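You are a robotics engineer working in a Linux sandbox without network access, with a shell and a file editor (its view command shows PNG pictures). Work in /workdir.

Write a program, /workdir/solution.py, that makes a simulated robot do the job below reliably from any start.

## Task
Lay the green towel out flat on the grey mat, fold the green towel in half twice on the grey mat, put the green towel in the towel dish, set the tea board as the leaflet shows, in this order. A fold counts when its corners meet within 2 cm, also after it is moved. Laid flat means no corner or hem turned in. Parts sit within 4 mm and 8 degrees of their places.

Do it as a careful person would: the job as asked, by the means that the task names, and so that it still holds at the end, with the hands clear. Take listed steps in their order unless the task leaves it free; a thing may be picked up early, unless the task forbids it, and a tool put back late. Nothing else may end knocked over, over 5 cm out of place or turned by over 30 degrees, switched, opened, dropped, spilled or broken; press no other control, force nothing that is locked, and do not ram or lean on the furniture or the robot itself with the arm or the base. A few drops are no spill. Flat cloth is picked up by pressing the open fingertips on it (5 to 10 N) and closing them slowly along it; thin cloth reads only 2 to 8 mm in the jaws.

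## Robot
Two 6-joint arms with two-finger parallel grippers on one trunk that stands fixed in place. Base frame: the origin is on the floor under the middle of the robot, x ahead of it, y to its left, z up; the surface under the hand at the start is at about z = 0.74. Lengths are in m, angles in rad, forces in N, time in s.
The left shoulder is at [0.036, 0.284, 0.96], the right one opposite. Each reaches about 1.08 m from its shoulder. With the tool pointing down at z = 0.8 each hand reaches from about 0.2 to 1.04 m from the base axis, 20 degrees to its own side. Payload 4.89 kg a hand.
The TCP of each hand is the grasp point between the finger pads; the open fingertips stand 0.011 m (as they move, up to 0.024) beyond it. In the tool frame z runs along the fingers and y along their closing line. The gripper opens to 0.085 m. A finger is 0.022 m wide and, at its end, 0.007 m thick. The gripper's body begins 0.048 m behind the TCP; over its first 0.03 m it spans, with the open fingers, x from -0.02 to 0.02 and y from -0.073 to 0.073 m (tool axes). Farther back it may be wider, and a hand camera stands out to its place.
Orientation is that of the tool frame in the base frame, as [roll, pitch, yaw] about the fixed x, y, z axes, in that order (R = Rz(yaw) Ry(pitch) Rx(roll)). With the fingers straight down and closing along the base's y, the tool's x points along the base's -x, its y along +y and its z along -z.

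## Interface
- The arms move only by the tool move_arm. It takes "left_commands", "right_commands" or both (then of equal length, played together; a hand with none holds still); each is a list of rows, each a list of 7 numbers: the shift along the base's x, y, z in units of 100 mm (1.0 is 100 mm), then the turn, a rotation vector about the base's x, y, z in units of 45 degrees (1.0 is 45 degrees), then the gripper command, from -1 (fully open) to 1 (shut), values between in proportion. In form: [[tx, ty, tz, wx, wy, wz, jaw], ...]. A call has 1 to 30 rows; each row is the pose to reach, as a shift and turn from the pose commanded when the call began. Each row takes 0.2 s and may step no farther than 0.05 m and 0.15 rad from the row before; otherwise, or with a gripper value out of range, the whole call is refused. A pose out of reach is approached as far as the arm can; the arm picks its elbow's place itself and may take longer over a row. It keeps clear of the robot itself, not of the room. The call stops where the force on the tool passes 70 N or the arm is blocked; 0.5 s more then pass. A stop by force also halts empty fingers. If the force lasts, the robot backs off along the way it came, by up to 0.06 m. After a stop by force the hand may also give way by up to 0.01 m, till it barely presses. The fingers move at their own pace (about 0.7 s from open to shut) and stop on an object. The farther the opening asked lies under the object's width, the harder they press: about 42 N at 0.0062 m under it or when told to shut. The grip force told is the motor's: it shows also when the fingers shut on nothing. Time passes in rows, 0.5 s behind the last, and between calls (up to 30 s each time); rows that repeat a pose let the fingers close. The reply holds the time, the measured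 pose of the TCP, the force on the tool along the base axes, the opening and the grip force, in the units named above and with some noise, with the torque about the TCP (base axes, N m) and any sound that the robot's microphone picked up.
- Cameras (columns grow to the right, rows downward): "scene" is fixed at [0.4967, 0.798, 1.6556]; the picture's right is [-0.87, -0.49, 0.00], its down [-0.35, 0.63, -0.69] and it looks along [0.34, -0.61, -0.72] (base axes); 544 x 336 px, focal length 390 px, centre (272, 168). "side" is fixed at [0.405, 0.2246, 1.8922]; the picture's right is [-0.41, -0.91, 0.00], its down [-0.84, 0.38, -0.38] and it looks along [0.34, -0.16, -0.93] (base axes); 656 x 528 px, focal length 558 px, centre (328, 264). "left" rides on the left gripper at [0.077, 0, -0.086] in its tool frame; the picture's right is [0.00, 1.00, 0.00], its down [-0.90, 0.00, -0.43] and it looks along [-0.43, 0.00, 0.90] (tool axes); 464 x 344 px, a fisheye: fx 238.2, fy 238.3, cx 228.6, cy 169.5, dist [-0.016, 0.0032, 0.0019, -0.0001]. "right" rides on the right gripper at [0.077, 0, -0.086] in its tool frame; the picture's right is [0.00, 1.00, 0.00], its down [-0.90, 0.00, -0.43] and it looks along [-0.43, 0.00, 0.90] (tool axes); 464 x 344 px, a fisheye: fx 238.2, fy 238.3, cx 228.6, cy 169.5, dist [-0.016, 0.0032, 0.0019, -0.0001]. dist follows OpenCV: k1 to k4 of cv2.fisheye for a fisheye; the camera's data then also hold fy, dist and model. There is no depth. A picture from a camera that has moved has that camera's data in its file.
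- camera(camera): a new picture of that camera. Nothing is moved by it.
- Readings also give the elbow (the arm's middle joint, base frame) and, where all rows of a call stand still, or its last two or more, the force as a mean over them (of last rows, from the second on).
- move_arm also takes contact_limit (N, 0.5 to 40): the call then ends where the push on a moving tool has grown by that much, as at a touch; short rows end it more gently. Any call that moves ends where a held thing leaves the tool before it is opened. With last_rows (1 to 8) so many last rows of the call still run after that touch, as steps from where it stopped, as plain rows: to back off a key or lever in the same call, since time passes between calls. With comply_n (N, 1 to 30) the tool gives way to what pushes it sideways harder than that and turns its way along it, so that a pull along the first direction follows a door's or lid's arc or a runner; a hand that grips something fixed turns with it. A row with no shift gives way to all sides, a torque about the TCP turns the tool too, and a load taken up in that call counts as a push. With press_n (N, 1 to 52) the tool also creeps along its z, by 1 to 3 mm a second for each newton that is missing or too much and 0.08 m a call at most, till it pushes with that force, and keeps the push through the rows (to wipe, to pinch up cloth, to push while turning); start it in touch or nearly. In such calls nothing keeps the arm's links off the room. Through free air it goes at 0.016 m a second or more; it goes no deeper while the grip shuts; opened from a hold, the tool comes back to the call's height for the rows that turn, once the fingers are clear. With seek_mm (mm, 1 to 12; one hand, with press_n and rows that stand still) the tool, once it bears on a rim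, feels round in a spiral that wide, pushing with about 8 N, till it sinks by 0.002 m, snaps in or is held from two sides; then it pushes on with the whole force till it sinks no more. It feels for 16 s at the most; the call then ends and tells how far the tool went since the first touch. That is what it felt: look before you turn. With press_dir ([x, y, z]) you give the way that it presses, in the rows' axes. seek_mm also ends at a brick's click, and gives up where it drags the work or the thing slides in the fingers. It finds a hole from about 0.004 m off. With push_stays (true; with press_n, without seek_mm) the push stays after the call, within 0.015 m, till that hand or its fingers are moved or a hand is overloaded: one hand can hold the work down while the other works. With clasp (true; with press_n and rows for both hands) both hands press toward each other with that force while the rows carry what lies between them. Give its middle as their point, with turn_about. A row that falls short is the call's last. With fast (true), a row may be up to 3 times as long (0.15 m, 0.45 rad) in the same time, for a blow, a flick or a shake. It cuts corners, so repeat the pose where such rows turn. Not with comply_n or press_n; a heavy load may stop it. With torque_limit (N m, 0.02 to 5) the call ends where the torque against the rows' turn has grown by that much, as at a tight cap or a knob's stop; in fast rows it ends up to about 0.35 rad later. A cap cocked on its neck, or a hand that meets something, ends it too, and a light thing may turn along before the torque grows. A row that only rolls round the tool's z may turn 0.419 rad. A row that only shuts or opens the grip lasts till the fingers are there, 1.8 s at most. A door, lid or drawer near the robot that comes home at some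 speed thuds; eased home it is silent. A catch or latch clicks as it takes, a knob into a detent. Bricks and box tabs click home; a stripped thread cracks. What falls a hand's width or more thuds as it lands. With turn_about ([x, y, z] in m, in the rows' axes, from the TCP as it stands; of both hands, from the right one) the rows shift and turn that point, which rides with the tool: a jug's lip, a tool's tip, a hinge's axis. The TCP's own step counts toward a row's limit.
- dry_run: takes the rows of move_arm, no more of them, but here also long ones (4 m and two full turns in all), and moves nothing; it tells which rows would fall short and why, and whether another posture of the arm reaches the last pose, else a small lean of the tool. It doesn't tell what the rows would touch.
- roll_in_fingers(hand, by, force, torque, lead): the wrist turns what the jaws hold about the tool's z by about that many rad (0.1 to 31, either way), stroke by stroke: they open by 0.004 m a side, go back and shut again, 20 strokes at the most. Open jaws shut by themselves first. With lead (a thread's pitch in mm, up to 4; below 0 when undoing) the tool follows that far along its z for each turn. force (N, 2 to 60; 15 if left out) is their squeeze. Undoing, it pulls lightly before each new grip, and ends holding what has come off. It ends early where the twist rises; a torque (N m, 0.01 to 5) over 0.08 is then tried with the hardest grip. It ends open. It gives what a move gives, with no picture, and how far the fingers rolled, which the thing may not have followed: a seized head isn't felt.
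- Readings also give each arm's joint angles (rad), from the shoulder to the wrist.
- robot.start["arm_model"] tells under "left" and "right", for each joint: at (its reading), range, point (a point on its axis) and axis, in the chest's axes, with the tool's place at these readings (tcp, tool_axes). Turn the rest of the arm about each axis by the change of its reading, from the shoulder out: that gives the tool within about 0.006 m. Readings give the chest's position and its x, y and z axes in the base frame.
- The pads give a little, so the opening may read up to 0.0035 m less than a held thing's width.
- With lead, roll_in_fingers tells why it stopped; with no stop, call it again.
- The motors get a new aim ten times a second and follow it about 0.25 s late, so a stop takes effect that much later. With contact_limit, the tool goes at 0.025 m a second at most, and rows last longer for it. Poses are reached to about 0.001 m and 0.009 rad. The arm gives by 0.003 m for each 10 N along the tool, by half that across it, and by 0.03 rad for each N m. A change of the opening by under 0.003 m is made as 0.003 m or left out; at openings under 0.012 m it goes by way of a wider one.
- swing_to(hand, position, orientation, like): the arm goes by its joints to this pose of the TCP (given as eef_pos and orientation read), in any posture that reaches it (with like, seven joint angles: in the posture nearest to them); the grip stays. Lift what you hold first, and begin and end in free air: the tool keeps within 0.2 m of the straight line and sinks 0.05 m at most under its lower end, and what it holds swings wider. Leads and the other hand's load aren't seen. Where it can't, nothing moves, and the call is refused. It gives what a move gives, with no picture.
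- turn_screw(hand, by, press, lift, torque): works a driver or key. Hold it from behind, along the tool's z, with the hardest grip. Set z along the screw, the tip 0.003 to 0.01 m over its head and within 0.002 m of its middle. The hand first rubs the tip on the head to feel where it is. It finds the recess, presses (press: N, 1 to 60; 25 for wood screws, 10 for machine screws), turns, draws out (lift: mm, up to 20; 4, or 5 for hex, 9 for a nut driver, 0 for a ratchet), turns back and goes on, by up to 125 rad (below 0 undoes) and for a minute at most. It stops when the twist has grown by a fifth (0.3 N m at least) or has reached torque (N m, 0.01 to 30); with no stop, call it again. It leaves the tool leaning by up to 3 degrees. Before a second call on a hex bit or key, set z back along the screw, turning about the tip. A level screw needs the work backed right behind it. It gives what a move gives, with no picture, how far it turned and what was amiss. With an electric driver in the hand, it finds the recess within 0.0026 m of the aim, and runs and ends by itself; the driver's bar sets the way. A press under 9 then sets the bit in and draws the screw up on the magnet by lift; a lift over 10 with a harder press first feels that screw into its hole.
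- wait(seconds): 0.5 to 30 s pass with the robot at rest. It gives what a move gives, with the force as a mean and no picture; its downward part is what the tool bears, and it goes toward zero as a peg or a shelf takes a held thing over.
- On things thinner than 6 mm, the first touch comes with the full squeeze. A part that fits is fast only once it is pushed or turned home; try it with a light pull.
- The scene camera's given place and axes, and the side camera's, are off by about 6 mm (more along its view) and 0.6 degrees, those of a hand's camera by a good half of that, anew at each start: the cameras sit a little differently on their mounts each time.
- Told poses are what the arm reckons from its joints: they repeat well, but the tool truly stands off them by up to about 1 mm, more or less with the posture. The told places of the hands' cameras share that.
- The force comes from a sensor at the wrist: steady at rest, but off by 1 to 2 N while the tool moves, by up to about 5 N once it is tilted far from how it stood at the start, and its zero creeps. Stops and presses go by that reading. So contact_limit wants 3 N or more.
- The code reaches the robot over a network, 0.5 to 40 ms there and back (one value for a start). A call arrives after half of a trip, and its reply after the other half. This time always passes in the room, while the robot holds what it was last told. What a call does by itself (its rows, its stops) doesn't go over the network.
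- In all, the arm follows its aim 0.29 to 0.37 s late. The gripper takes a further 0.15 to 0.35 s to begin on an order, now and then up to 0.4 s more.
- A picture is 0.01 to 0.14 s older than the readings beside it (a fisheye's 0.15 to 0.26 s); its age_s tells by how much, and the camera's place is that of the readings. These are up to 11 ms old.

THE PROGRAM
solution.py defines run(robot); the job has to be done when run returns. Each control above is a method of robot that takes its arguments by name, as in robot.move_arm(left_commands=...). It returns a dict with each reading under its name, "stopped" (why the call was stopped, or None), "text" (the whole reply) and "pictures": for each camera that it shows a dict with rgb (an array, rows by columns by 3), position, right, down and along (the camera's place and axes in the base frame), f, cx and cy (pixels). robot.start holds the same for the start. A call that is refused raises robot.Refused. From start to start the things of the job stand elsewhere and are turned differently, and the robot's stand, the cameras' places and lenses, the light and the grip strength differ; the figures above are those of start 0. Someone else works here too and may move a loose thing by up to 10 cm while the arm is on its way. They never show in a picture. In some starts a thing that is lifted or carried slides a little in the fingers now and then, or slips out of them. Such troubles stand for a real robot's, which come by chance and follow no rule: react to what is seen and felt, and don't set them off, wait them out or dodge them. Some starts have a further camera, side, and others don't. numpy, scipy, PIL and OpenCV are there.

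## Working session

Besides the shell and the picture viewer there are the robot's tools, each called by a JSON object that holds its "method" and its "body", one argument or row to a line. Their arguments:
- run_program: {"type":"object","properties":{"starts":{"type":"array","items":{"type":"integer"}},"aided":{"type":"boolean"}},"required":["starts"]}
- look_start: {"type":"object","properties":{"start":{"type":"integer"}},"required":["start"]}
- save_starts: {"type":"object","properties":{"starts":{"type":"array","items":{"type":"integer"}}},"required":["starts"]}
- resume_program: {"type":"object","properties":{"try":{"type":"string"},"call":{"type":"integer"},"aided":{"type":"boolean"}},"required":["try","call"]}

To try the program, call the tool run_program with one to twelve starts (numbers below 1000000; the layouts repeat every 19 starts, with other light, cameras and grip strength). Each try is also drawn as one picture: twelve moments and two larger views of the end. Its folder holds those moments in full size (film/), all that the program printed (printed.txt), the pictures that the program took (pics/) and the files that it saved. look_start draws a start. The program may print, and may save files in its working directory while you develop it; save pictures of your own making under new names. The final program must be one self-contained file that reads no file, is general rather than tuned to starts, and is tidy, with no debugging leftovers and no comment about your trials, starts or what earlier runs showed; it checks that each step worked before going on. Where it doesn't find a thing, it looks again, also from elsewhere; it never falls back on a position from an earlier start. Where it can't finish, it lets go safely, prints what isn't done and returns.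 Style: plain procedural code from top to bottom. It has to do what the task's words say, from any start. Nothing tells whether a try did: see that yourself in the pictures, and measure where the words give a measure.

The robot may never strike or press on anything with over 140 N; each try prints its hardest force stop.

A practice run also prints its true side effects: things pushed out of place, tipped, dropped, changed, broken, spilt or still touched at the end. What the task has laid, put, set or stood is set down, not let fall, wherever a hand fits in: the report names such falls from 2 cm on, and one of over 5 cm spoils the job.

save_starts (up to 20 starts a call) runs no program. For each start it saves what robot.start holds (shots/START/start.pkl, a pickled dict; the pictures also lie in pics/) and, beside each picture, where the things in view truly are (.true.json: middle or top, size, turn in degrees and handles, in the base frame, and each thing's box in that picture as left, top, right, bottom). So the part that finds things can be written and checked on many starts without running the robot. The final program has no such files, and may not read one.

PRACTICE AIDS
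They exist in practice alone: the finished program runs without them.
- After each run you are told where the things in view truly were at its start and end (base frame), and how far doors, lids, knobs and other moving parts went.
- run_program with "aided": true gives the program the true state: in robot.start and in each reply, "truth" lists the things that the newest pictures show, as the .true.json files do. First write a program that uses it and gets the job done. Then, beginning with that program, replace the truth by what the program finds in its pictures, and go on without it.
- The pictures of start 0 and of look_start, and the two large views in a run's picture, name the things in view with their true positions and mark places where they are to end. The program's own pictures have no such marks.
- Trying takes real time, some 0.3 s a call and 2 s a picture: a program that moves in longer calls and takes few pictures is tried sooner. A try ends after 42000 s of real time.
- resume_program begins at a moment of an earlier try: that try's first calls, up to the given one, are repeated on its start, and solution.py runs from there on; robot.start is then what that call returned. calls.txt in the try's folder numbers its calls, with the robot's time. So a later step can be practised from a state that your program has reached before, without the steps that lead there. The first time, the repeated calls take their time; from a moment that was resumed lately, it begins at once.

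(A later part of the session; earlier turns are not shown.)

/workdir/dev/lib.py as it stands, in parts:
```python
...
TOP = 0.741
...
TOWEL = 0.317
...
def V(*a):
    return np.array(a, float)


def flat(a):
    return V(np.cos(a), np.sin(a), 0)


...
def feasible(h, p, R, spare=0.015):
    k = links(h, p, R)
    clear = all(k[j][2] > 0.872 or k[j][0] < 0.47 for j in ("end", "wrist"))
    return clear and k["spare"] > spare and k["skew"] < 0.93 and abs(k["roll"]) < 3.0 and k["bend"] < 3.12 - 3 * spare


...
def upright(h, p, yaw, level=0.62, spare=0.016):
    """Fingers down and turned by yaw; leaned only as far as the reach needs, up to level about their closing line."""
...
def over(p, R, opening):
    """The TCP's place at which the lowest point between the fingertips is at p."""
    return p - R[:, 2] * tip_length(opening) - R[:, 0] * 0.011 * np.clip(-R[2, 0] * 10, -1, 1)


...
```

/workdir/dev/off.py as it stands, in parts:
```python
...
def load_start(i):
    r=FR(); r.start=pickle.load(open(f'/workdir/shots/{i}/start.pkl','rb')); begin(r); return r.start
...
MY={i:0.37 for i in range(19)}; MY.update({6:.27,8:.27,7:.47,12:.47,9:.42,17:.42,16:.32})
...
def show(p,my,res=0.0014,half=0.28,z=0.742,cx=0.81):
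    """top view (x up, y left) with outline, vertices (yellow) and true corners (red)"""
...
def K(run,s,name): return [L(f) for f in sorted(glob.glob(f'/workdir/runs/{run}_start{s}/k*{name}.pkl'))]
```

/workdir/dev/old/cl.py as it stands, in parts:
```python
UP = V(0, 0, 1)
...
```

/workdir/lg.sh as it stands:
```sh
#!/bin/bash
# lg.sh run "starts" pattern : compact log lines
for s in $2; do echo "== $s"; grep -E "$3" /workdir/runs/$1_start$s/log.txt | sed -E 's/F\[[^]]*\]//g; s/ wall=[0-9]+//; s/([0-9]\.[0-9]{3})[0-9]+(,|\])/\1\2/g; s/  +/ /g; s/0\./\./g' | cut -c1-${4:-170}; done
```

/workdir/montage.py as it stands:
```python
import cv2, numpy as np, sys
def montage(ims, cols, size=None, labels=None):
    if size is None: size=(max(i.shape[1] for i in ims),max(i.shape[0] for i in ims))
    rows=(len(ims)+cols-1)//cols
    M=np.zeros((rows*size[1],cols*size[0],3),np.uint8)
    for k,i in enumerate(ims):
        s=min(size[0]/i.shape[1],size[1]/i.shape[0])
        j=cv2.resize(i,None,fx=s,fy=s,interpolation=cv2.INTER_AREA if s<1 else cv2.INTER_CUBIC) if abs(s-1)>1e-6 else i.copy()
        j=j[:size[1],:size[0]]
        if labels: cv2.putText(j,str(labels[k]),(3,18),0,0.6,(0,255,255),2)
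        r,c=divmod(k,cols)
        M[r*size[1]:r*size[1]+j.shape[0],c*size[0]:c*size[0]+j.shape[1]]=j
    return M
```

{"method": "run_program", "body": {
  "starts": [0,1,2,3,4,5,6,7,8,9,12,16],
  "aided": true
}}

```text
start 0: the program ran to its end; ended at 144 s after 70 calls; force stops 0; side effects: none; picture: runs/025_start0/film.png
truly, at the start (base frame, m): green towel middle [0.973, -0.197, 0.758], its own corners [[0.983, -0.15, 0.741], [1.053, -0.249, 0.766], [0.984, -0.303, 0.741], [0.864, -0.089, 0.741]], 32% lying open; grey mat top [0.81, 0.37, 0.741], turned -90.0 degrees; towel dish top [0.885, 0.027, 0.744], turned -90.0 degrees; tea board middle [0.643, 0.024, 0.75], turned 92.0 degrees; clay teapot middle [0.761, -0.162, 0.766], turned -94.0 degrees; tea strainer middle [0.716, -0.289, 0.759], turned -172.0 degrees; teapot lid middle [0.779, -0.257, 0.756], turned -94.0 degrees; tasting cup middle [0.653, -0.111, 0.757], turned 87.0 degrees; tasting cup middle [0.642, -0.185, 0.757], turned -84.0 degrees; tasting cup middle [0.64, -0.26, 0.757], turned -64.0 degrees; leaflet middle [0.57, -0.447, 0.873], turned 0.0 degrees; brown sugar jar middle [0.605, -0.605, 0.807], turned 0.0 degrees; syrup stand middle [0.77, -0.65, 0.764], turned 0.0 degrees; pump collar middle [0.495, -0.63, 0.755], turned 0.0 degrees; honey jar middle [0.935, -0.605, 0.807], turned 0.0 degrees
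truly, at the end (base frame, m): green towel middle [0.738, 0.329, 0.743], its own corners [[0.853, 0.147, 0.742], [0.913, 0.46, 0.749], [0.66, 0.494, 0.744], [0.634, 0.187, 0.746]], 87% lying open; grey mat top [0.81, 0.37, 0.741], turned -90.0 degrees; towel dish top [0.885, 0.027, 0.744], turned -90.0 degrees; tea board middle [0.643, 0.024, 0.75], turned 92.0 degrees; clay teapot middle [0.761, -0.162, 0.766], turned -94.0 degrees; tea strainer middle [0.716, -0.289, 0.759], turned -172.0 degrees; teapot lid middle [0.779, -0.257, 0.756], turned -94.0 degrees; tasting cup middle [0.653, -0.111, 0.757], turned 87.0 degrees; tasting cup middle [0.642, -0.185, 0.757], turned -84.0 degrees; tasting cup middle [0.64, -0.26, 0.757], turned -64.0 degrees; towel dish middle [0.885, 0.027, 0.75], turned -90.0 degrees; red staff t-shirt middle [0.787, 0.693, 0.786], its own corners (two of the hem, then the upper outer ends) [[0.829, 0.792, 0.742], [0.811, 0.76, 0.741], [0.747, 0.79, 0.77], [0.761, 0.79, 0.744]], the middle of its top edge [0.765, 0.635, 0.818], 12% lying open

start 1: the program ran to its end; ended at 159 s after 77 calls; force stops 0; side effects: none; picture: runs/025_start1/film.png
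truly, at the start (base frame, m): green towel middle [0.935, -0.209, 0.76], its own corners [[0.973, -0.142, 0.741], [1.008, -0.274, 0.741], [0.902, -0.201, 0.791], [0.902, -0.085, 0.741]], 28% lying open; grey mat top [0.81, 0.37, 0.741], turned -90.0 degrees; towel dish top [0.885, 0.027, 0.744], turned -90.0 degrees; tea board middle [0.672, 0.113, 0.751], turned 94.0 degrees; clay teapot middle [0.734, -0.101, 0.766], turned -88.0 degrees; tea strainer middle [0.711, -0.262, 0.759], turned -79.0 degrees; teapot lid middle [0.781, -0.259, 0.756], turned -95.0 degrees; tasting cup middle [0.64, -0.066, 0.757], turned 58.0 degrees; tasting cup middle [0.653, -0.192, 0.757], turned -93.0 degrees; tasting cup middle [0.624, -0.267, 0.757], turned 140.0 degrees; leaflet middle [0.57, -0.447, 0.873], turned 0.0 degrees; brown sugar jar middle [0.605, -0.605, 0.807], turned 0.0 degrees; syrup stand middle [0.77, -0.65, 0.764], turned 0.0 degrees; honey jar middle [0.935, -0.605, 0.807], turned 0.0 degrees; pump collar middle [0.495, -0.63, 0.755], turned 0.0 degrees
truly, at the end (base frame, m): green towel middle [0.725, 0.399, 0.742], its own corners [[0.597, 0.575, 0.742], [0.91, 0.529, 0.742], [0.846, 0.217, 0.742], [0.544, 0.277, 0.744]], 99% lying open; grey mat top [0.81, 0.37, 0.741], turned -90.0 degrees; towel dish top [0.885, 0.027, 0.744], turned -90.0 degrees; tea board middle [0.672, 0.113, 0.751], turned 94.0 degrees; clay teapot middle [0.734, -0.101, 0.766], turned -88.0 degrees; tea strainer middle [0.711, -0.262, 0.759], turned -79.0 degrees; teapot lid middle [0.781, -0.259, 0.756], turned -95.0 degrees; tasting cup middle [0.64, -0.066, 0.757], turned 58.0 degrees; tasting cup middle [0.653, -0.192, 0.757], turned -93.0 degrees; tasting cup middle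 [0.624, -0.267, 0.757], turned 140.0 degrees; towel dish middle [0.885, 0.027, 0.75], turned -90.0 degrees; red staff t-shirt middle [0.787, 0.693, 0.786], its own corners (two of the hem, then the upper outer ends) [[0.829, 0.792, 0.742], [0.811, 0.76, 0.741], [0.747, 0.79, 0.77], [0.761, 0.79, 0.744]], the middle of its top edge [0.765, 0.635, 0.818], 12% lying open

start 2: the program ran to its end; ended at 149 s after 71 calls; force stops 0; side effects: none; picture: runs/025_start2/film.png
truly, at the start (base frame, m): green towel middle [0.919, -0.218, 0.76], its own corners [[0.963, -0.148, 0.741], [0.989, -0.276, 0.741], [0.889, -0.207, 0.781], [0.885, -0.114, 0.741]], 26% lying open; grey mat top [0.81, 0.37, 0.741], turned -90.0 degrees; towel dish top [0.885, 0.027, 0.744], turned -90.0 degrees; tea board middle [0.671, 0.03, 0.75], turned -100.0 degrees; clay teapot middle [0.712, -0.158, 0.766], turned -95.0 degrees; tea strainer middle [0.71, -0.261, 0.759], turned -91.0 degrees; teapot lid middle [0.784, -0.267, 0.756], turned -69.0 degrees; tasting cup middle [0.636, -0.12, 0.757], turned -82.0 degrees; tasting cup middle [0.63, -0.193, 0.757], turned 175.0 degrees; tasting cup middle [0.616, -0.28, 0.757], turned -101.0 degrees; leaflet middle [0.57, -0.447, 0.873], turned 0.0 degrees; brown sugar jar middle [0.605, -0.605, 0.807], turned 0.0 degrees
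truly, at the end (base frame, m): green towel middle [0.731, 0.359, 0.744], its own corners [[0.916, 0.495, 0.742], [0.599, 0.497, 0.744], [0.567, 0.222, 0.741], [0.815, 0.213, 0.742]], 81% lying open; grey mat top [0.81, 0.37, 0.741], turned -90.0 degrees; towel dish top [0.885, 0.027, 0.744], turned -90.0 degrees; tea board middle [0.671, 0.03, 0.75], turned -100.0 degrees; clay teapot middle [0.712, -0.158, 0.766], turned -95.0 degrees; tea strainer middle [0.71, -0.261, 0.759], turned -91.0 degrees; teapot lid middle [0.784, -0.267, 0.756], turned -69.0 degrees; tasting cup middle [0.636, -0.12, 0.757], turned -82.0 degrees; tasting cup middle [0.63, -0.193, 0.757], turned 175.0 degrees; tasting cup middle [0.616, -0.28, 0.757], turned -101.0 degrees; towel dish middle [0.885, 0.027, 0.75], turned -90.0 degrees; red staff t-shirt middle [0.787, 0.693, 0.786], its own corners (two of the hem, then the upper outer ends) [[0.829, 0.792, 0.742], [0.811, 0.76, 0.741], [0.747, 0.79, 0.77], [0.761, 0.79, 0.744]], the middle of its top edge [0.765, 0.635, 0.818], 12% lying open

start 3: the program ran to its end; ended at 153 s after 70 calls; force stops 0; side effects: none; picture: runs/025_start3/film.png
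truly, at the start (base frame, m): green towel middle [0.945, -0.203, 0.764], its own corners [[0.981, -0.145, 0.762], [1.006, -0.266, 0.741], [0.917, -0.206, 0.796], [0.934, -0.113, 0.741]], 25% lying open; grey mat top [0.81, 0.37, 0.741], turned -90.0 degrees; towel dish top [0.885, 0.027, 0.744], turned -90.0 degrees; tea board middle [0.668, 0.039, 0.75], turned -86.0 degrees; clay teapot middle [0.71, -0.15, 0.766], turned -102.0 degrees; tea strainer middle [0.72, -0.275, 0.759], turned 125.0 degrees; teapot lid middle [0.804, -0.28, 0.756], turned -96.0 degrees; tasting cup middle [0.625, -0.101, 0.757], turned -92.0 degrees; tasting cup middle [0.619, -0.171, 0.757], turned -87.0 degrees; tasting cup middle [0.635, -0.269, 0.757], turned -79.0 degrees; leaflet middle [0.57, -0.447, 0.873], turned 0.0 degrees; brown sugar jar middle [0.605, -0.605, 0.807], turned 0.0 degrees; towel dish middle [0.885, 0.027, 0.75], turned -90.0 degrees; syrup stand middle [0.77, -0.65, 0.764], turned 0.0 degrees; honey jar middle [0.935, -0.605, 0.807], turned 0.0 degrees; pump collar middle [0.495, -0.63, 0.755], turned 0.0 degrees
truly, at the end (base frame, m): green towel middle [0.732, 0.353, 0.744], its own corners [[0.916, 0.487, 0.742], [0.599, 0.502, 0.747], [0.555, 0.232, 0.74], [0.824, 0.189, 0.748]], 82% lying open; grey mat top [0.81, 0.37, 0.741], turned -90.0 degrees; towel dish top [0.885, 0.027, 0.744], turned -90.0 degrees; tea board middle [0.668, 0.039, 0.75], turned -86.0 degrees; clay teapot middle [0.71, -0.15, 0.766], turned -102.0 degrees; tea strainer middle [0.72, -0.275, 0.759], turned 125.0 degrees; teapot lid middle [0.804, -0.28, 0.756], turned -96.0 degrees; tasting cup middle [0.625, -0.101, 0.757], turned -92.0 degrees; tasting cup middle [0.619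, -0.171, 0.757], turned -87.0 degrees; tasting cup middle [0.635, -0.269, 0.757], turned -79.0 degrees; towel dish middle [0.885, 0.027, 0.75], turned -90.0 degrees; red staff t-shirt middle [0.787, 0.693, 0.786], its own corners (two of the hem, then the upper outer ends) [[0.829, 0.792, 0.742], [0.811, 0.76, 0.741], [0.747, 0.79, 0.77], [0.761, 0.79, 0.744]], the middle of its top edge [0.765, 0.635, 0.818], 12% lying open

start 4: the program ran to its end; ended at 149 s after 72 calls; force stops 0; side effects: none; picture: runs/025_start4/film.png
truly, at the start (base frame, m): green towel middle [0.939, -0.207, 0.761], its own corners [[0.978, -0.145, 0.741], [1.016, -0.274, 0.741], [0.872, -0.194, 0.767], [0.874, -0.116, 0.741]], 26% lying open; grey mat top [0.81, 0.37, 0.741], turned -90.0 degrees; towel dish top [0.885, 0.027, 0.744], turned -90.0 degrees; tea board middle [0.676, 0.118, 0.751], turned -179.0 degrees; clay teapot middle [0.705, -0.164, 0.766], turned -89.0 degrees; tea strainer middle [0.696, -0.266, 0.759], turned -53.0 degrees; teapot lid middle [0.778, -0.276, 0.756], turned -174.0 degrees; tasting cup middle [0.666, -0.065, 0.757], turned -114.0 degrees; tasting cup middle [0.618, -0.191, 0.757], turned -73.0 degrees; tasting cup middle [0.618, -0.295, 0.757], turned -125.0 degrees; pump barrel middle [0.436, -0.755, 0.814], turned 0.0 degrees; pump collar middle [0.495, -0.63, 0.755], turned 0.0 degrees; brown sugar jar middle [0.605, -0.605, 0.807], turned 0.0 degrees; pump plunger middle [0.548, -0.755, 0.785], turned 0.0 degrees; leaflet middle [0.57, -0.446, 0.873], turned 0.0 degrees; parts drainer middle [0.52, -0.755, 0.764], turned 0.0 degrees
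truly, at the end (base frame, m): green towel middle [0.735, 0.373, 0.742], its own corners [[0.906, 0.516, 0.745], [0.866, 0.204, 0.742], [0.608, 0.224, 0.752], [0.653, 0.532, 0.751]], 90% lying open; grey mat top [0.81, 0.37, 0.741], turned -90.0 degrees; towel dish top [0.885, 0.027, 0.744], turned -90.0 degrees; tea board middle [0.676, 0.118, 0.751], turned -179.0 degrees; clay teapot middle [0.705, -0.164, 0.766], turned -89.0 degrees; tea strainer middle [0.696, -0.266, 0.759], turned -53.0 degrees; teapot lid middle [0.778, -0.276, 0.756], turned -174.0 degrees; tasting cup middle [0.666, -0.065, 0.757], turned -114.0 degrees; tasting cup middle [0.618, -0.191, 0.757], turned -73.0 degrees; tasting cup middle [0.618, -0.295, 0.757], turned -125.0 degrees; towel dish middle [0.885, 0.027, 0.75], turned -90.0 degrees; red staff t-shirt middle [0.786, 0.694, 0.786], its own corners (two of the hem, then the upper outer ends) [[0.829, 0.792, 0.742], [0.811, 0.76, 0.741], [0.747, 0.79, 0.77], [0.761, 0.79, 0.744]], the middle of its top edge [0.764, 0.635, 0.818], 12% lying open

start 5: the program ran to its end; ended at 156 s after 76 calls; force stops 0; side effects: none; picture: runs/025_start5/film.png
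truly, at the start (base frame, m): green towel middle [0.935, -0.214, 0.759], its own corners [[0.974, -0.144, 0.741], [0.998, -0.277, 0.741], [0.902, -0.192, 0.776], [0.895, -0.11, 0.741]], 26% lying open; grey mat top [0.81, 0.37, 0.741], turned -90.0 degrees; towel dish top [0.885, 0.027, 0.744], turned -90.0 degrees; tea board middle [0.676, 0.031, 0.75], turned -82.0 degrees; clay teapot middle [0.726, -0.144, 0.766], turned 94.0 degrees; tea strainer middle [0.732, -0.299, 0.759], turned 3.0 degrees; teapot lid middle [0.779, -0.237, 0.756], turned -95.0 degrees; tasting cup middle [0.651, -0.119, 0.757], turned -86.0 degrees; tasting cup middle [0.622, -0.186, 0.757], turned -79.0 degrees; tasting cup middle [0.648, -0.269, 0.757], turned -10.0 degrees; leaflet middle [0.57, -0.447, 0.873], turned 0.0 degrees; brown sugar jar middle [0.605, -0.605, 0.807], turned 0.0 degrees
truly, at the end (base frame, m): green towel middle [0.751, 0.353, 0.743], its own corners [[0.917, 0.505, 0.744], [0.885, 0.193, 0.742], [0.624, 0.197, 0.749], [0.661, 0.507, 0.75]], 88% lying open; grey mat top [0.81, 0.37, 0.741], turned -90.0 degrees; towel dish top [0.885, 0.027, 0.744], turned -90.0 degrees; tea board middle [0.676, 0.031, 0.75], turned -82.0 degrees; clay teapot middle [0.726, -0.144, 0.766], turned 94.0 degrees; tea strainer middle [0.732, -0.299, 0.759], turned 3.0 degrees; teapot lid middle [0.779, -0.237, 0.756], turned -95.0 degrees; tasting cup middle [0.651, -0.119, 0.757], turned -86.0 degrees; tasting cup middle [0.622, -0.186, 0.757], turned -79.0 degrees; tasting cup middle [0.648, -0.269, 0.757], turned -10.0 degrees; towel dish middle [0.885, 0.027, 0.75], turned -90.0 degrees; red staff t-shirt middle [0.787, 0.693, 0.786], its own corners (two of the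 hem, then the upper outer ends) [[0.829, 0.792, 0.742], [0.811, 0.76, 0.741], [0.747, 0.79, 0.77], [0.761, 0.79, 0.744]], the middle of its top edge [0.765, 0.635, 0.818], 12% lying open

start 6: the program ran to its end; ended at 147 s after 75 calls; force stops 0; side effects: none; picture: runs/025_start6/film.png
truly, at the start (base frame, m): green towel middle [0.919, -0.318, 0.76], its own corners [[0.963, -0.247, 0.741], [0.989, -0.376, 0.741], [0.889, -0.307, 0.781], [0.885, -0.214, 0.741]], 26% lying open; grey mat top [0.81, 0.27, 0.741], turned -90.0 degrees; towel dish top [0.885, -0.073, 0.744], turned -90.0 degrees; tea board middle [0.666, -0.048, 0.75], turned -106.0 degrees; clay teapot middle [0.742, -0.265, 0.766], turned -26.0 degrees; tea strainer middle [0.716, -0.382, 0.759], turned -162.0 degrees; teapot lid middle [0.785, -0.356, 0.756], turned -94.0 degrees; tasting cup middle [0.634, -0.205, 0.757], turned -9.0 degrees; tasting cup middle [0.625, -0.331, 0.757], turned -89.0 degrees; tasting cup middle [0.627, -0.394, 0.757], turned -4.0 degrees; leaflet middle [0.57, -0.546, 0.873], turned 0.0 degrees; brown sugar jar middle [0.605, -0.705, 0.807], turned 0.0 degrees; towel dish middle [0.885, -0.073, 0.75], turned -90.0 degrees
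truly, at the end (base frame, m): green towel middle [0.735, 0.278, 0.744], its own corners [[0.914, 0.414, 0.746], [0.662, 0.428, 0.75], [0.617, 0.132, 0.769], [0.842, 0.105, 0.745]], 81% lying open; grey mat top [0.81, 0.27, 0.741], turned -90.0 degrees; towel dish top [0.885, -0.073, 0.744], turned -90.0 degrees; tea board middle [0.666, -0.048, 0.75], turned -106.0 degrees; clay teapot middle [0.742, -0.265, 0.766], turned -26.0 degrees; tea strainer middle [0.716, -0.382, 0.759], turned -162.0 degrees; teapot lid middle [0.785, -0.356, 0.756], turned -94.0 degrees; tasting cup middle [0.634, -0.205, 0.757], turned -9.0 degrees; tasting cup middle [0.625, -0.331, 0.757], turned -89.0 degrees; tasting cup middle [0.627, -0.394, 0.757], turned -4.0 degrees; towel dish middle [0.885, -0.073, 0.75], turned -90.0 degrees; red staff t-shirt middle [0.786, 0.594, 0.786], its own corners (two of the hem, then the upper outer ends) [[0.829, 0.692, 0.742], [0.811, 0.66, 0.741], [0.747, 0.69, 0.77], [0.761, 0.69, 0.744]], the middle of its top edge [0.764, 0.535, 0.818], 12% lying open

start 7: the program ran to its end; ended at 68 s after 34 calls; force stops 0; side effects: tea cloth is still touched; picture: runs/025_start7/film.png
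truly, at the start (base frame, m): green towel middle [0.939, -0.115, 0.761], its own corners [[0.97, -0.043, 0.741], [1.022, -0.169, 0.741], [0.902, -0.136, 0.789], [0.889, -0.007, 0.741]], 31% lying open; grey mat top [0.81, 0.47, 0.741], turned -90.0 degrees; towel dish top [0.885, 0.127, 0.744], turned -90.0 degrees; tea board middle [0.656, 0.155, 0.75], turned -98.0 degrees; clay teapot middle [0.738, -0.051, 0.766], turned -70.0 degrees; tea strainer middle [0.709, -0.165, 0.759], turned -95.0 degrees; teapot lid middle [0.771, -0.174, 0.756], turned -93.0 degrees; tasting cup middle [0.645, 0.01, 0.757], turned -102.0 degrees; tasting cup middle [0.617, -0.105, 0.757], turned 25.0 degrees; tasting cup middle [0.64, -0.188, 0.757], turned 108.0 degrees; leaflet middle [0.57, -0.347, 0.873], turned 0.0 degrees; brown sugar jar middle [0.605, -0.505, 0.807], turned 0.0 degrees; towel dish middle [0.885, 0.127, 0.75], turned -90.0 degrees; syrup stand middle [0.77, -0.55, 0.764], turned 0.0 degrees
truly, at the end (base frame, m): green towel middle [0.771, 0.267, 1.194], its own corners [[0.768, 0.267, 1.113], [0.812, 0.235, 1.004], [0.762, 0.301, 1.107], [0.738, 0.28, 1.29]], 14% lying open; grey mat top [0.81, 0.47, 0.741], turned -90.0 degrees; towel dish top [0.885, 0.127, 0.744], turned -90.0 degrees; tea board middle [0.656, 0.155, 0.75], turned -98.0 degrees; clay teapot middle [0.738, -0.051, 0.766], turned -70.0 degrees; tea strainer middle [0.709, -0.165, 0.759], turned -95.0 degrees; teapot lid middle [0.771, -0.174, 0.756], turned -93.0 degrees; tasting cup middle [0.645, 0.01, 0.757], turned -102.0 degrees; tasting cup middle [0.617, -0.105, 0.757], turned 25.0 degrees; tasting cup middle [0.64, -0.188, 0.757], turned 108.0 degrees
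trouble a place is out of the right arm's reach

start 8: the program ran to its end; ended at 156 s after 80 calls; force stops 0; side effects: tea cloth is still touched; picture: runs/025_start8/film.png
truly, at the start (base frame, m): green towel middle [0.936, -0.315, 0.76], its own corners [[0.973, -0.251, 0.741], [1.013, -0.382, 0.741], [0.925, -0.319, 0.785], [0.909, -0.203, 0.742]], 25% lying open; grey mat top [0.81, 0.27, 0.741], turned -90.0 degrees; towel dish top [0.885, -0.073, 0.744], turned -90.0 degrees; tea board middle [0.652, -0.04, 0.75], turned 97.0 degrees; clay teapot middle [0.702, -0.227, 0.766], turned -98.0 degrees; tea strainer middle [0.684, -0.373, 0.759], turned -75.0 degrees; teapot lid middle [0.789, -0.361, 0.756], turned -102.0 degrees; tasting cup middle [0.613, -0.198, 0.757], turned 180.0 degrees; tasting cup middle [0.611, -0.284, 0.757], turned 61.0 degrees; tasting cup middle [0.617, -0.379, 0.757], turned -81.0 degrees; leaflet middle [0.57, -0.547, 0.873], turned 0.0 degrees; brown sugar jar middle [0.605, -0.705, 0.807], turned 0.0 degrees; towel dish middle [0.885, -0.073, 0.75], turned -90.0 degrees; honey jar middle [0.935, -0.705, 0.807], turned 0.0 degrees; syrup stand middle [0.77, -0.75, 0.764], turned 0.0 degrees
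truly, at the end (base frame, m): green towel middle [0.742, 0.278, 0.744], its own corners [[0.911, 0.424, 0.744], [0.604, 0.422, 0.744], [0.57, 0.145, 0.744], [0.858, 0.112, 0.742]], 86% lying open; grey mat top [0.81, 0.27, 0.741], turned -90.0 degrees; towel dish top [0.885, -0.073, 0.744], turned -90.0 degrees; tea board middle [0.652, -0.04, 0.75], turned 97.0 degrees; clay teapot middle [0.702, -0.227, 0.766], turned -98.0 degrees; tea strainer middle [0.684, -0.373, 0.759], turned -75.0 degrees; teapot lid middle [0.789, -0.361, 0.756], turned -102.0 degrees; tasting cup middle [0.613, -0.198, 0.757], turned 180.0 degrees; tasting cup middle [0.611, -0.284, 0.757], turned 61.0 degrees; tasting cup middle [0.617, -0.379, 0.757], turned -81.0 degrees; red staff t-shirt middle [0.786, 0.593, 0.786], its own corners (two of the hem, then the upper outer ends) [[0.829, 0.692, 0.742], [0.811, 0.66, 0.741], [0.747, 0.69, 0.77], [0.761, 0.69, 0.744]], the middle of its top edge [0.765, 0.535, 0.818], 12% lying open; towel dish middle [0.885, -0.073, 0.75], turned -90.0 degrees
trouble stopped in row 3 (left hand): the held thing left the tool; the commanded pose is now the measured one

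start 9: the program ran to its end; ended at 148 s after 71 calls; force stops 0; side effects: none; picture: runs/025_start9/film.png
truly, at the start (base frame, m): green towel middle [0.942, -0.167, 0.76], its own corners [[0.982, -0.095, 0.741], [1.015, -0.229, 0.741], [0.896, -0.156, 0.774], [0.918, -0.053, 0.741]], 31% lying open; grey mat top [0.81, 0.42, 0.741], turned -90.0 degrees; towel dish top [0.885, 0.077, 0.744], turned -90.0 degrees; tea board middle [0.673, 0.078, 0.75], turned -86.0 degrees; clay teapot middle [0.71, -0.089, 0.766], turned -94.0 degrees; tea strainer middle [0.78, -0.117, 0.759], turned -93.0 degrees; teapot lid middle [0.772, -0.206, 0.756], turned -91.0 degrees; tasting cup middle [0.613, -0.057, 0.757], turned -89.0 degrees; tasting cup middle [0.621, -0.156, 0.757], turned -79.0 degrees; tasting cup middle [0.632, -0.249, 0.757], turned -26.0 degrees; leaflet middle [0.57, -0.397, 0.873], turned 0.0 degrees; towel dish middle [0.885, 0.077, 0.75], turned -90.0 degrees; brown sugar jar middle [0.605, -0.555, 0.807], turned 0.0 degrees
truly, at the end (base frame, m): green towel middle [0.72, 0.399, 0.745], its own corners [[0.91, 0.519, 0.743], [0.801, 0.225, 0.742], [0.574, 0.268, 0.787], [0.659, 0.556, 0.744]], 77% lying open; grey mat top [0.81, 0.42, 0.741], turned -90.0 degrees; towel dish top [0.885, 0.077, 0.744], turned -90.0 degrees; tea board middle [0.673, 0.078, 0.75], turned -86.0 degrees; clay teapot middle [0.71, -0.089, 0.766], turned -94.0 degrees; tea strainer middle [0.78, -0.117, 0.759], turned -93.0 degrees; teapot lid middle [0.772, -0.206, 0.756], turned -91.0 degrees; tasting cup middle [0.613, -0.057, 0.757], turned -89.0 degrees; tasting cup middle [0.621, -0.156, 0.757], turned -79.0 degrees; tasting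 cup middle [0.632, -0.249, 0.757], turned -26.0 degrees; towel dish middle [0.885, 0.077, 0.75], turned -90.0 degrees; red staff t-shirt middle [0.787, 0.743, 0.786], its own corners (two of the hem, then the upper outer ends) [[0.829, 0.842, 0.742], [0.811, 0.81, 0.741], [0.747, 0.84, 0.77], [0.761, 0.84, 0.744]], the middle of its top edge [0.765, 0.685, 0.818], 12% lying open

start 12: the program ran to its end; ended at 165 s after 81 calls; force stops 0; side effects: none; picture: runs/025_start12/film.png
truly, at the start (base frame, m): green towel middle [0.932, -0.106, 0.761], its own corners [[0.981, -0.043, 0.741], [1.011, -0.173, 0.743], [0.91, -0.126, 0.792], [0.903, 0.003, 0.742]], 30% lying open; grey mat top [0.81, 0.47, 0.741], turned -90.0 degrees; towel dish top [0.885, 0.127, 0.744], turned -90.0 degrees; tea board middle [0.666, 0.113, 0.75], turned -93.0 degrees; clay teapot middle [0.733, -0.051, 0.766], turned -96.0 degrees; tea strainer middle [0.716, -0.174, 0.759], turned 15.0 degrees; teapot lid middle [0.794, -0.188, 0.756], turned -88.0 degrees; tasting cup middle [0.625, -0.02, 0.757], turned 85.0 degrees; tasting cup middle [0.649, -0.096, 0.757], turned -89.0 degrees; tasting cup middle [0.629, -0.174, 0.757], turned -87.0 degrees; leaflet middle [0.57, -0.347, 0.873], turned 0.0 degrees; brown sugar jar middle [0.605, -0.505, 0.807], turned 0.0 degrees; towel dish middle [0.885, 0.127, 0.75], turned -90.0 degrees; syrup stand middle [0.77, -0.55, 0.764], turned 0.0 degrees; honey jar middle [0.935, -0.505, 0.807], turned 0.0 degrees
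truly, at the end (base frame, m): green towel middle [0.716, 0.477, 0.742], its own corners [[0.808, 0.279, 0.742], [0.915, 0.579, 0.743], [0.67, 0.654, 0.744], [0.563, 0.358, 0.744]], 90% lying open; grey mat top [0.81, 0.47, 0.741], turned -90.0 degrees; towel dish top [0.885, 0.127, 0.744], turned -90.0 degrees; tea board middle [0.666, 0.113, 0.75], turned -93.0 degrees; clay teapot middle [0.733, -0.051, 0.766], turned -96.0 degrees; tea strainer middle [0.716, -0.174, 0.759], turned 15.0 degrees; teapot lid middle [0.794, -0.188, 0.756], turned -88.0 degrees; tasting cup middle [0.625, -0.02, 0.757], turned 85.0 degrees; tasting cup middle [0.649, -0.096, 0.757], turned -89.0 degrees; tasting cup middle [0.629, -0.174, 0.757], turned -87.0 degrees; towel dish middle [0.885, 0.127, 0.75], turned -90.0 degrees; red staff t-shirt middle [0.787, 0.793, 0.786], its own corners (two of the hem, then the upper outer ends) [[0.829, 0.892, 0.742], [0.811, 0.86, 0.741], [0.747, 0.89, 0.77], [0.761, 0.89, 0.744]], the middle of its top edge [0.765, 0.735, 0.818], 12% lying open

start 16: the program ran to its end; ended at 143 s after 72 calls; force stops 0; side effects: none; picture: runs/025_start16/film.png
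truly, at the start (base frame, m): green towel middle [0.944, -0.288, 0.76], its own corners [[0.99, -0.205, 0.741], [1.004, -0.342, 0.744], [0.908, -0.29, 0.789], [0.9, -0.186, 0.741]], 29% lying open; grey mat top [0.81, 0.32, 0.741], turned -90.0 degrees; towel dish top [0.885, -0.023, 0.744], turned -90.0 degrees; tea board middle [0.688, 0.002, 0.75], turned -93.0 degrees; clay teapot middle [0.716, -0.183, 0.766], turned -94.0 degrees; tea strainer middle [0.699, -0.319, 0.759], turned -74.0 degrees; teapot lid middle [0.81, -0.329, 0.756], turned -80.0 degrees; tasting cup middle [0.637, -0.153, 0.757], turned -106.0 degrees; tasting cup middle [0.618, -0.231, 0.757], turned 135.0 degrees; tasting cup middle [0.626, -0.334, 0.757], turned -95.0 degrees; leaflet middle [0.57, -0.496, 0.873], turned 0.0 degrees; brown sugar jar middle [0.605, -0.655, 0.807], turned 0.0 degrees; pump collar middle [0.495, -0.68, 0.755], turned 0.0 degrees; syrup stand middle [0.77, -0.7, 0.764], turned 0.0 degrees; towel dish middle [0.885, -0.023, 0.75], turned -90.0 degrees
truly, at the end (base frame, m): green towel middle [0.755, 0.329, 0.744], its own corners [[0.917, 0.486, 0.742], [0.888, 0.17, 0.742], [0.633, 0.171, 0.77], [0.661, 0.471, 0.75]], 85% lying open; grey mat top [0.81, 0.32, 0.741], turned -90.0 degrees; towel dish top [0.885, -0.023, 0.744], turned -90.0 degrees; tea board middle [0.688, 0.002, 0.75], turned -93.0 degrees; clay teapot middle [0.716, -0.183, 0.766], turned -94.0 degrees; tea strainer middle [0.699, -0.319, 0.759], turned -74.0 degrees; teapot lid middle [0.81, -0.329, 0.756], turned -80.0 degrees; tasting cup middle [0.637, -0.153, 0.757], turned -106.0 degrees; tasting cup middle [0.618, -0.231, 0.757], turned 135.0 degrees; tasting cup middle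 [0.626, -0.334, 0.757], turned -95.0 degrees; towel dish middle [0.885, -0.023, 0.75], turned -90.0 degrees; red staff t-shirt middle [0.786, 0.644, 0.786], its own corners (two of the hem, then the upper outer ends) [[0.829, 0.742, 0.742], [0.811, 0.71, 0.741], [0.747, 0.74, 0.77], [0.761, 0.74, 0.744]], the middle of its top edge [0.764, 0.585, 0.818], 12% lying open
```

```bash
cd /workdir; ./lg.sh 025 "0 1 2 3 4 5 6 7 8 9 12 16" "^(calibrated|board|TIP|span|FLAT|TROUBLE|STOPPED|INFEASIBLE)" 140 | cut -c1-130
cat > /tmp/a.py <<'E'
exec(open('/workdir/dev/off.py').read())
ims=[]
for s in [0,1,2,3,4,5,6,9,12,16]:
    ims.append(cv2.resize(show(K('025',s,'flat')[0],MY[s],res=0.0016,half=0.26,cx=0.78),(325,325)))
while len(ims)%4: ims.append(ims[0]*0)
cv2.imwrite('v/a.png',np.vstack([np.hstack(ims[i:i+4]) for i in range(0,len(ims),4)]))
E
rm -f v/a.png; python3 /tmp/a.py
```

```text
== 0
calibrated [ . .2 5.8 -11.1 5.2 -7.8] [ .8087 .3684 -.0126 .208] [147, 114, 101] .33
calibrated [ 3.5 1.7 -.7 .9 -.7 -8.2] [ .8106 .3691 -.0028 .209] [149, 123, 76] .27
board [.64069254 .02637845 . ] 1.6400000000000001 .7940576672554016
TIP l [.775 .23 1.036] len .320 [-.003 -.004 .012] lowest 1.024
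TIP r [.697 .204 1.098] len .392 [.001 .012 .023] lowest 1.075
span .26880262007484573 [.93369254 .21187845 .741 ] .0
FLAT .276 .312 blunt .010 [-.058 -.04 . ] -.17
== 1
calibrated [ 2.8 6. 6.2 1.5 5.7 -7. ] [ .8097 .3695 -.0127 .209] [130, 103, 96] .11
calibrated [ .9 -1.4 -.2 4.9 .3 3.6] [ .8091 .3668 -.0012 .208] [130, 106, 65] .14
board [.67165553 .1155383 . ] 1.6400000000000001 .8077397346496582
TIP l [.8 .115 1.024] len .332 [ .009 -. -.002] lowest 1.026
TIP r [.689 .226 1.06 ] len .429 [.006 .009 .002] lowest 1.058
span .2805578650115889 [.90465553 .2480989 .741 ] .08000000000000007
FLAT .308 .308 blunt .028 [-.08 .031 . ] -.19
== 2
calibrated [ .2 -2.5 1.1 -1.1 4.6 1.5] [ .8097 .3697 -.0053 .209] [144, 118, 103] .33
calibrated [-2. 2.9 -2.2 3.1 -1.5 8.8] [.81 .3701 .0042 .209] [143, 120, 76] .11
board [.67371898 .03766124 . ] 1.4000000000000001 .7096163630485535
TIP l [.754 .184 1.096] len .260 [ .007 -.011 .008] lowest 1.088
TIP r [.704 .256 1.074] len .416 [.003 .002 .003] lowest 1.071
span .2775017636629444 [.93471898 .21016124 .741 ] .0
FLAT .285 .286 blunt .033 [-.069 -.007 . ] -.13
== 3
calibrated [ 6.1 .5 5. 7.4 -6.5 2.8] [ .81 .3688 -.0011 .209] [144, 112, 105] .28
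calibrated [-. -1.9 -3.6 1.5 -3.3 1.8] [ .8092 .3692 -.0014 .208] [148, 123, 70] .25
board [.6680496 .04275183 . ] 1.6400000000000001 .7546897530555725
TIP l [.838 .195 1.104] len .252 [-.002 -.005 .004] lowest 1.1
TIP r [.702 .248 1.057] len .433 [ .002 -. .003] lowest 1.054
span .27220088066000075 [.9350496 .20925183 .741 ] .0
FLAT .295 .277 blunt .036 [-.071 -.013 . ] -.12
== 4
calibrated [ 2. -1.6 -2.2 -2.3 -.8 -1.7] [ .8089 .3707 -.0024 .210] [134, 99, 112] .24
calibrated [-.4 -1.2 1.9 -.6 -.8 1.2] [.8091 .3713 .0063 .208] [132, 107, 60] .12
board [.67887494 .12074416 . ] .0 .8607703447341919
TIP l [.726 .148 1.071] len .285 [.002 .004 .006] lowest 1.065
TIP r [.657 .261 1.066] len .424 [.009 .001 .003] lowest 1.063
span .2840706120929868 [.91887494 .22924416 .741 ] .020000000000000018
FLAT .283 .312 blunt .006 [-.063 .004 . ] -.12
== 5
calibrated [-2.8 -.9 -1. -1.1 -3.9 -2.5] [.8086 .371 .0019 .209] [148, 112, 108] .28
calibrated [ 3. -3.5 1.8 3.5 -5.4 1.2] [.8097 .3706 .005 .209 ] [151, 121, 80] .28
board [.67260018 .03300364 . ] 1.72 .7818536162376404
TIP l [.774 .176 1.079] len .276 [-.003 -.003 .003] lowest 1.076
TIP r [.638 .172 1.061] len .428 [.009 .007 .002] lowest 1.059
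span .2800025174714377 [.93360018 .21150364 .741 ] .0
FLAT .278 .304 blunt .010 [-.046 -.016 . ] -.07
== 6
calibrated [ 1.7 .3 -1.1 -4.1 -6.9 -3.2] [ .8086 .2694 -.0017 .209] [142, 114, 122] .19
calibrated [ 3.5 2.2 -5. 1.6 -. -.7] [8.114e-01 2.701e-01 8.000e-04 2.103e-01] [131, 110, 72] .13
board [ .66060839 -.04457141 . ] 1.28 .7176681160926819
TIP l [.76 .072 1.086] len .271 [ .007 -.012 .003] lowest 1.083
TIP r [.702 .19 1.07 ] len .420 [.009 .003 .001] lowest 1.069
span .27760028208730675 [.93360839 .13092859 .741 ] .0
FLAT .262 .296 blunt .017 [-.058 .01 . ] -.13
== 7
calibrated [ 1.1 . -8.8 1.8 1.2 -4.1] [ .8097 .4694 -.0034 .21 ] [142, 115, 108] .3
calibrated [ .9 2.5 -7.7 3.3 -12.1 5.4] [.8102 .4713 .0026 .210] [142, 122, 100] .24
board [.64965242 .15944271 . ] 1.44 .7414325475692749
TIP l [.818 .233 1.003] len .353 [ .006 -.002 -.001] lowest 1.004
INFEASIBLE right [.74 .249 1.469] {'end': [.611, -.011, 1.424], 'wrist': [.549, .109, 1.522], 'spare': -.012, 'bend': .754, 'roll'
TROUBLE a place is out of the right arm's reach
== 8
calibrated [ 1.1 3.5 1.1 .3 -.3 -.8] [ .8106 .2707 -.0051 .209] [134, 106, 101] .26
calibrated [ 3.2 2.2 5.2 4.8 -7.3 7.2] [.8094 .2693 . .209] [124, 98, 65] .29
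board [ .64263935 -.03731381 . ] 1.72 .8578646183013916
TIP l [.765 .068 1.095] len .260 [ .007 -.005 .003] lowest 1.092
TIP r [.714 .183 1.07 ] len .420 [ .005 -.001 .006] lowest 1.064
span .27850007029876106 [.93563935 .13218619 .741 ] .0
FLAT .297 .298 blunt .024 [-.06 .013 . ] -.12
STOPPED t=155.6 stopped in row 3 (left hand): the held thing left the tool; | l [.767, .415, .766] w=.0276 | r [.736, .151, .766] 
TROUBLE stopped in row 3 (left hand): the held thing left the tool; the commanded pose is now the measured one
== 9
calibrated [ 1.7 2.7 -3.8 -1.2 2.7 -6.4] [ .8114 .4197 -.0057 .210] [138, 114, 104] .23
calibrated [-.7 4.3 1.8 2.3 -5.7 -2.6] [.808 .4193 .0014 .209] [149, 120, 94] .27
board [.66737479 .08571514 . ] 1.68 .7056370973587036
TIP l [.769 .188 1.099] len .257 [-.012 .011 .009] lowest 1.09
TIP r [.644 .245 1.078] len .412 [.003 .003 .001] lowest 1.077
span .27633048011151756 [.90637479 .24521514 .741 ] .08000000000000007
FLAT .269 .299 blunt .028 [-.076 -.022 . ] -.24
== 12
calibrated [-.8 -1.8 -2.2 1.4 4.6 1.2] [ 8.101e-01 4.696e-01 -3.000e-04 2.104e-01] [143, 115, 105] .23
calibrated [-2.7 .7 -3.4 5. -3.9 2.4] [.8091 .4709 .0018 .21 ] [145, 124, 103] .1
board [.6641125 .12155919 . ] 1.52 .8058154582977295
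TIP l [.815 .301 1.068] len .288 [-.003 -.004 .001] lowest 1.067
TIP r [.699 .241 1.062] len .428 [.001 .001 .004] lowest 1.058
span .2895578623552417 [.8661125 .29505919 .741 ] .2360000000000002
FLAT .282 .314 blunt .021 [-.082 .003 . ] -.33
== 16
calibrated [-1.8 2.8 -1.1 -.6 5.8 1.2] [ .8104 .3201 -.0045 .209] [144, 114, 102] .3
calibrated [-1.2 2.9 1.8 .8 -7.6 5.8] [.8104 .3203 .0062 .210] [132, 107, 70] .18
board [.68440752 .00609862 . ] 1.52 .7848666906356812
TIP l [.799 .084 1.101] len .256 [-.007 .011 .009] lowest 1.092
TIP r [.634 .159 1.094] len .396 [.013 .005 .004] lowest 1.09
span .2818039089380128 [.93540752 .18159862 .741 ] .0
FLAT .275 .306 blunt .015 [-.04 .013 . ] -.06
```

View /workdir/v/a.png

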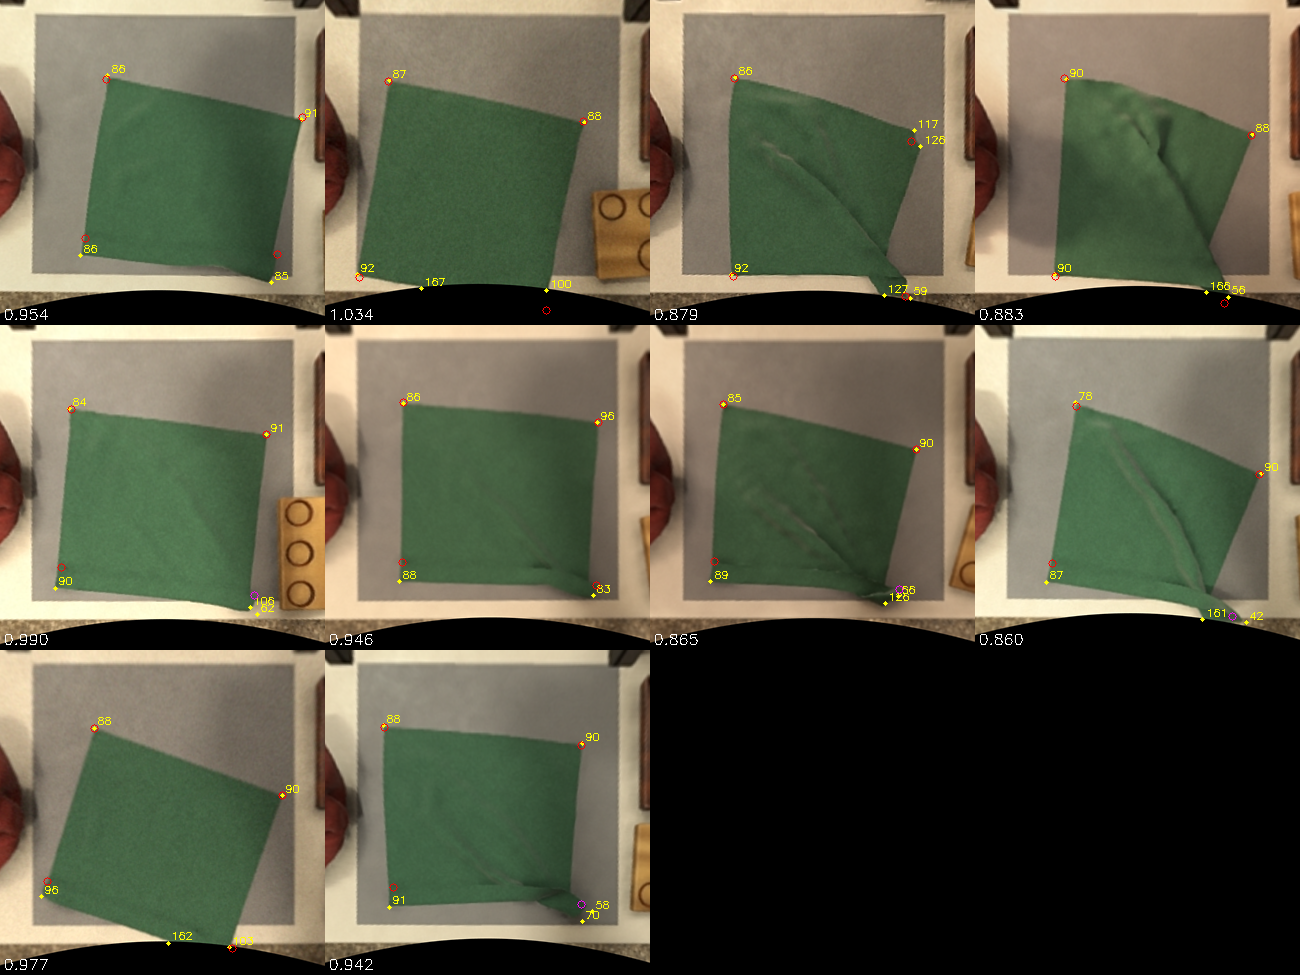

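```bash
cd /workdir
ls dev/old; cat dev/e13.py; grep -n "def undoze" -A16 dev/old/cl.py | head -40
cat > /tmp/a.py <<'E'
exec(open('/workdir/dev/off.py').read())
load_start(0)
for my in (.27,.37,.42,.47):
  out=[]
  for phi in (0,.1,.2,.3,.4):
    ahead=flat(-phi); left=np.cross(UP,ahead)
    F=V(0.603+TOWEL*np.cos(phi),my-0.205,TOP)
    pr=F-0.031*ahead+0.018*left; pl=pr+left*(TOWEL-0.036)
    r=[]
    for h,p in (("right",pr),("left",pl)):
        R=upright(h,p,-np.pi/2-phi,spare=0.012)
        r.append("%.2f/%.2f/%d"%(np.arccos(-R[2,2]),np.arcsin(R[2,1]),feasible(h,over(p,R,0.04),R,0.005)))
    out.append(" ".join(r))
  print(my," | ".join(out))
E
python3 /tmp/a.py
```

```text
cl.py
dbg.py
e1.py
e10.py
e2.py
e3.py
e4.py
e5.py
e6.py
e7.py
e8.py
e9.py
fd.py
px.py
see_old.py

def run(robot):
    begin(robot)
    S["mat"] = V(0.81, 0.37, 0)
    snap("left", "a")
    for tilt, force, step, yaw in ((0, 9, .005, -1.57), (0, 9, .002, -1.57), (0, 20, .005, -1.57), (-.35, 9, .005, -1.57), (.35, 9, .005, -1.57), (0, 9, .005, 0), (-.35, 9, .005, 0), (-.35, 5, .01, 0)):
        o = S["own"].copy()
        starts = {"left": lifted(o[1], TOP) + [-0.04, -0.028, 0], "right": lifted(o[0], TOP) + [-0.04, 0.028, 0]}
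        def at(h, d, z=0):
            return tips(h, starts[h] + [d, 0, z], yaw if h == "left" else -1.57, 0, [0, tilt, 0] if h == "left" else None, level=0)
        move(**{h: [at(h, 0, 0.05), at(h, 0, 0.005)] for h in HANDS}, hold=1)
        down = dict(press_n=force, press_dir=[0, 0, -1])
        move(left=(None,), right=(None,), hold=4, **down)
        move(**{h: (pose(h)[0] + [0.02, 0, 0],) for h in HANDS}, step=step, **down)
        F = [wrench(h)[0].round(1) for h in HANDS]
        move(**{h: (pose(h)[0] + [0, 0, 0.04],) for h in HANDS})
        snap("left", "a")
        log("TEST", tilt, force, step, yaw, "moved L/R", ((S["own"] - o)[[1, 0], 0] * 1000).round(), F)
0.27 0.52/0.00/1 nan/0.00/1 | 0.44/0.00/1 0.00/0.00/1 | 0.38/0.00/1 0.00/0.00/1 | 0.34/0.00/1 0.00/0.00/1 | 0.28/0.00/1 0.20/0.00/1
0.37 0.75/0.19/1 nan/0.00/1 | 0.72/0.13/1 0.00/0.00/1 | 0.70/0.09/1 0.00/0.00/1 | 0.65/0.03/1 0.00/0.00/1 | 0.58/0.00/1 0.14/0.00/1
0.42 0.96/0.42/0 nan/0.00/1 | 0.94/0.35/0 0.00/0.00/1 | 0.90/0.26/0 0.00/0.00/1 | 0.83/0.17/0 0.00/0.00/1 | 0.76/0.09/1 0.16/0.00/1
0.47 1.02/0.46/0 nan/0.00/1 | 1.05/0.43/0 0.00/0.00/1 | 1.08/0.39/0 0.00/0.00/1 | 1.10/0.34/0 0.04/0.00/1 | 1.13/0.29/0 0.20/0.00/1/tmp/a.py:12: RuntimeWarning: invalid value encountered in arccos
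  r.append("%.2f/%.2f/%d"%(np.arccos(-R[2,2]),np.arcsin(R[2,1]),feasible(h,over(p,R,0.04),R,0.005)))
```

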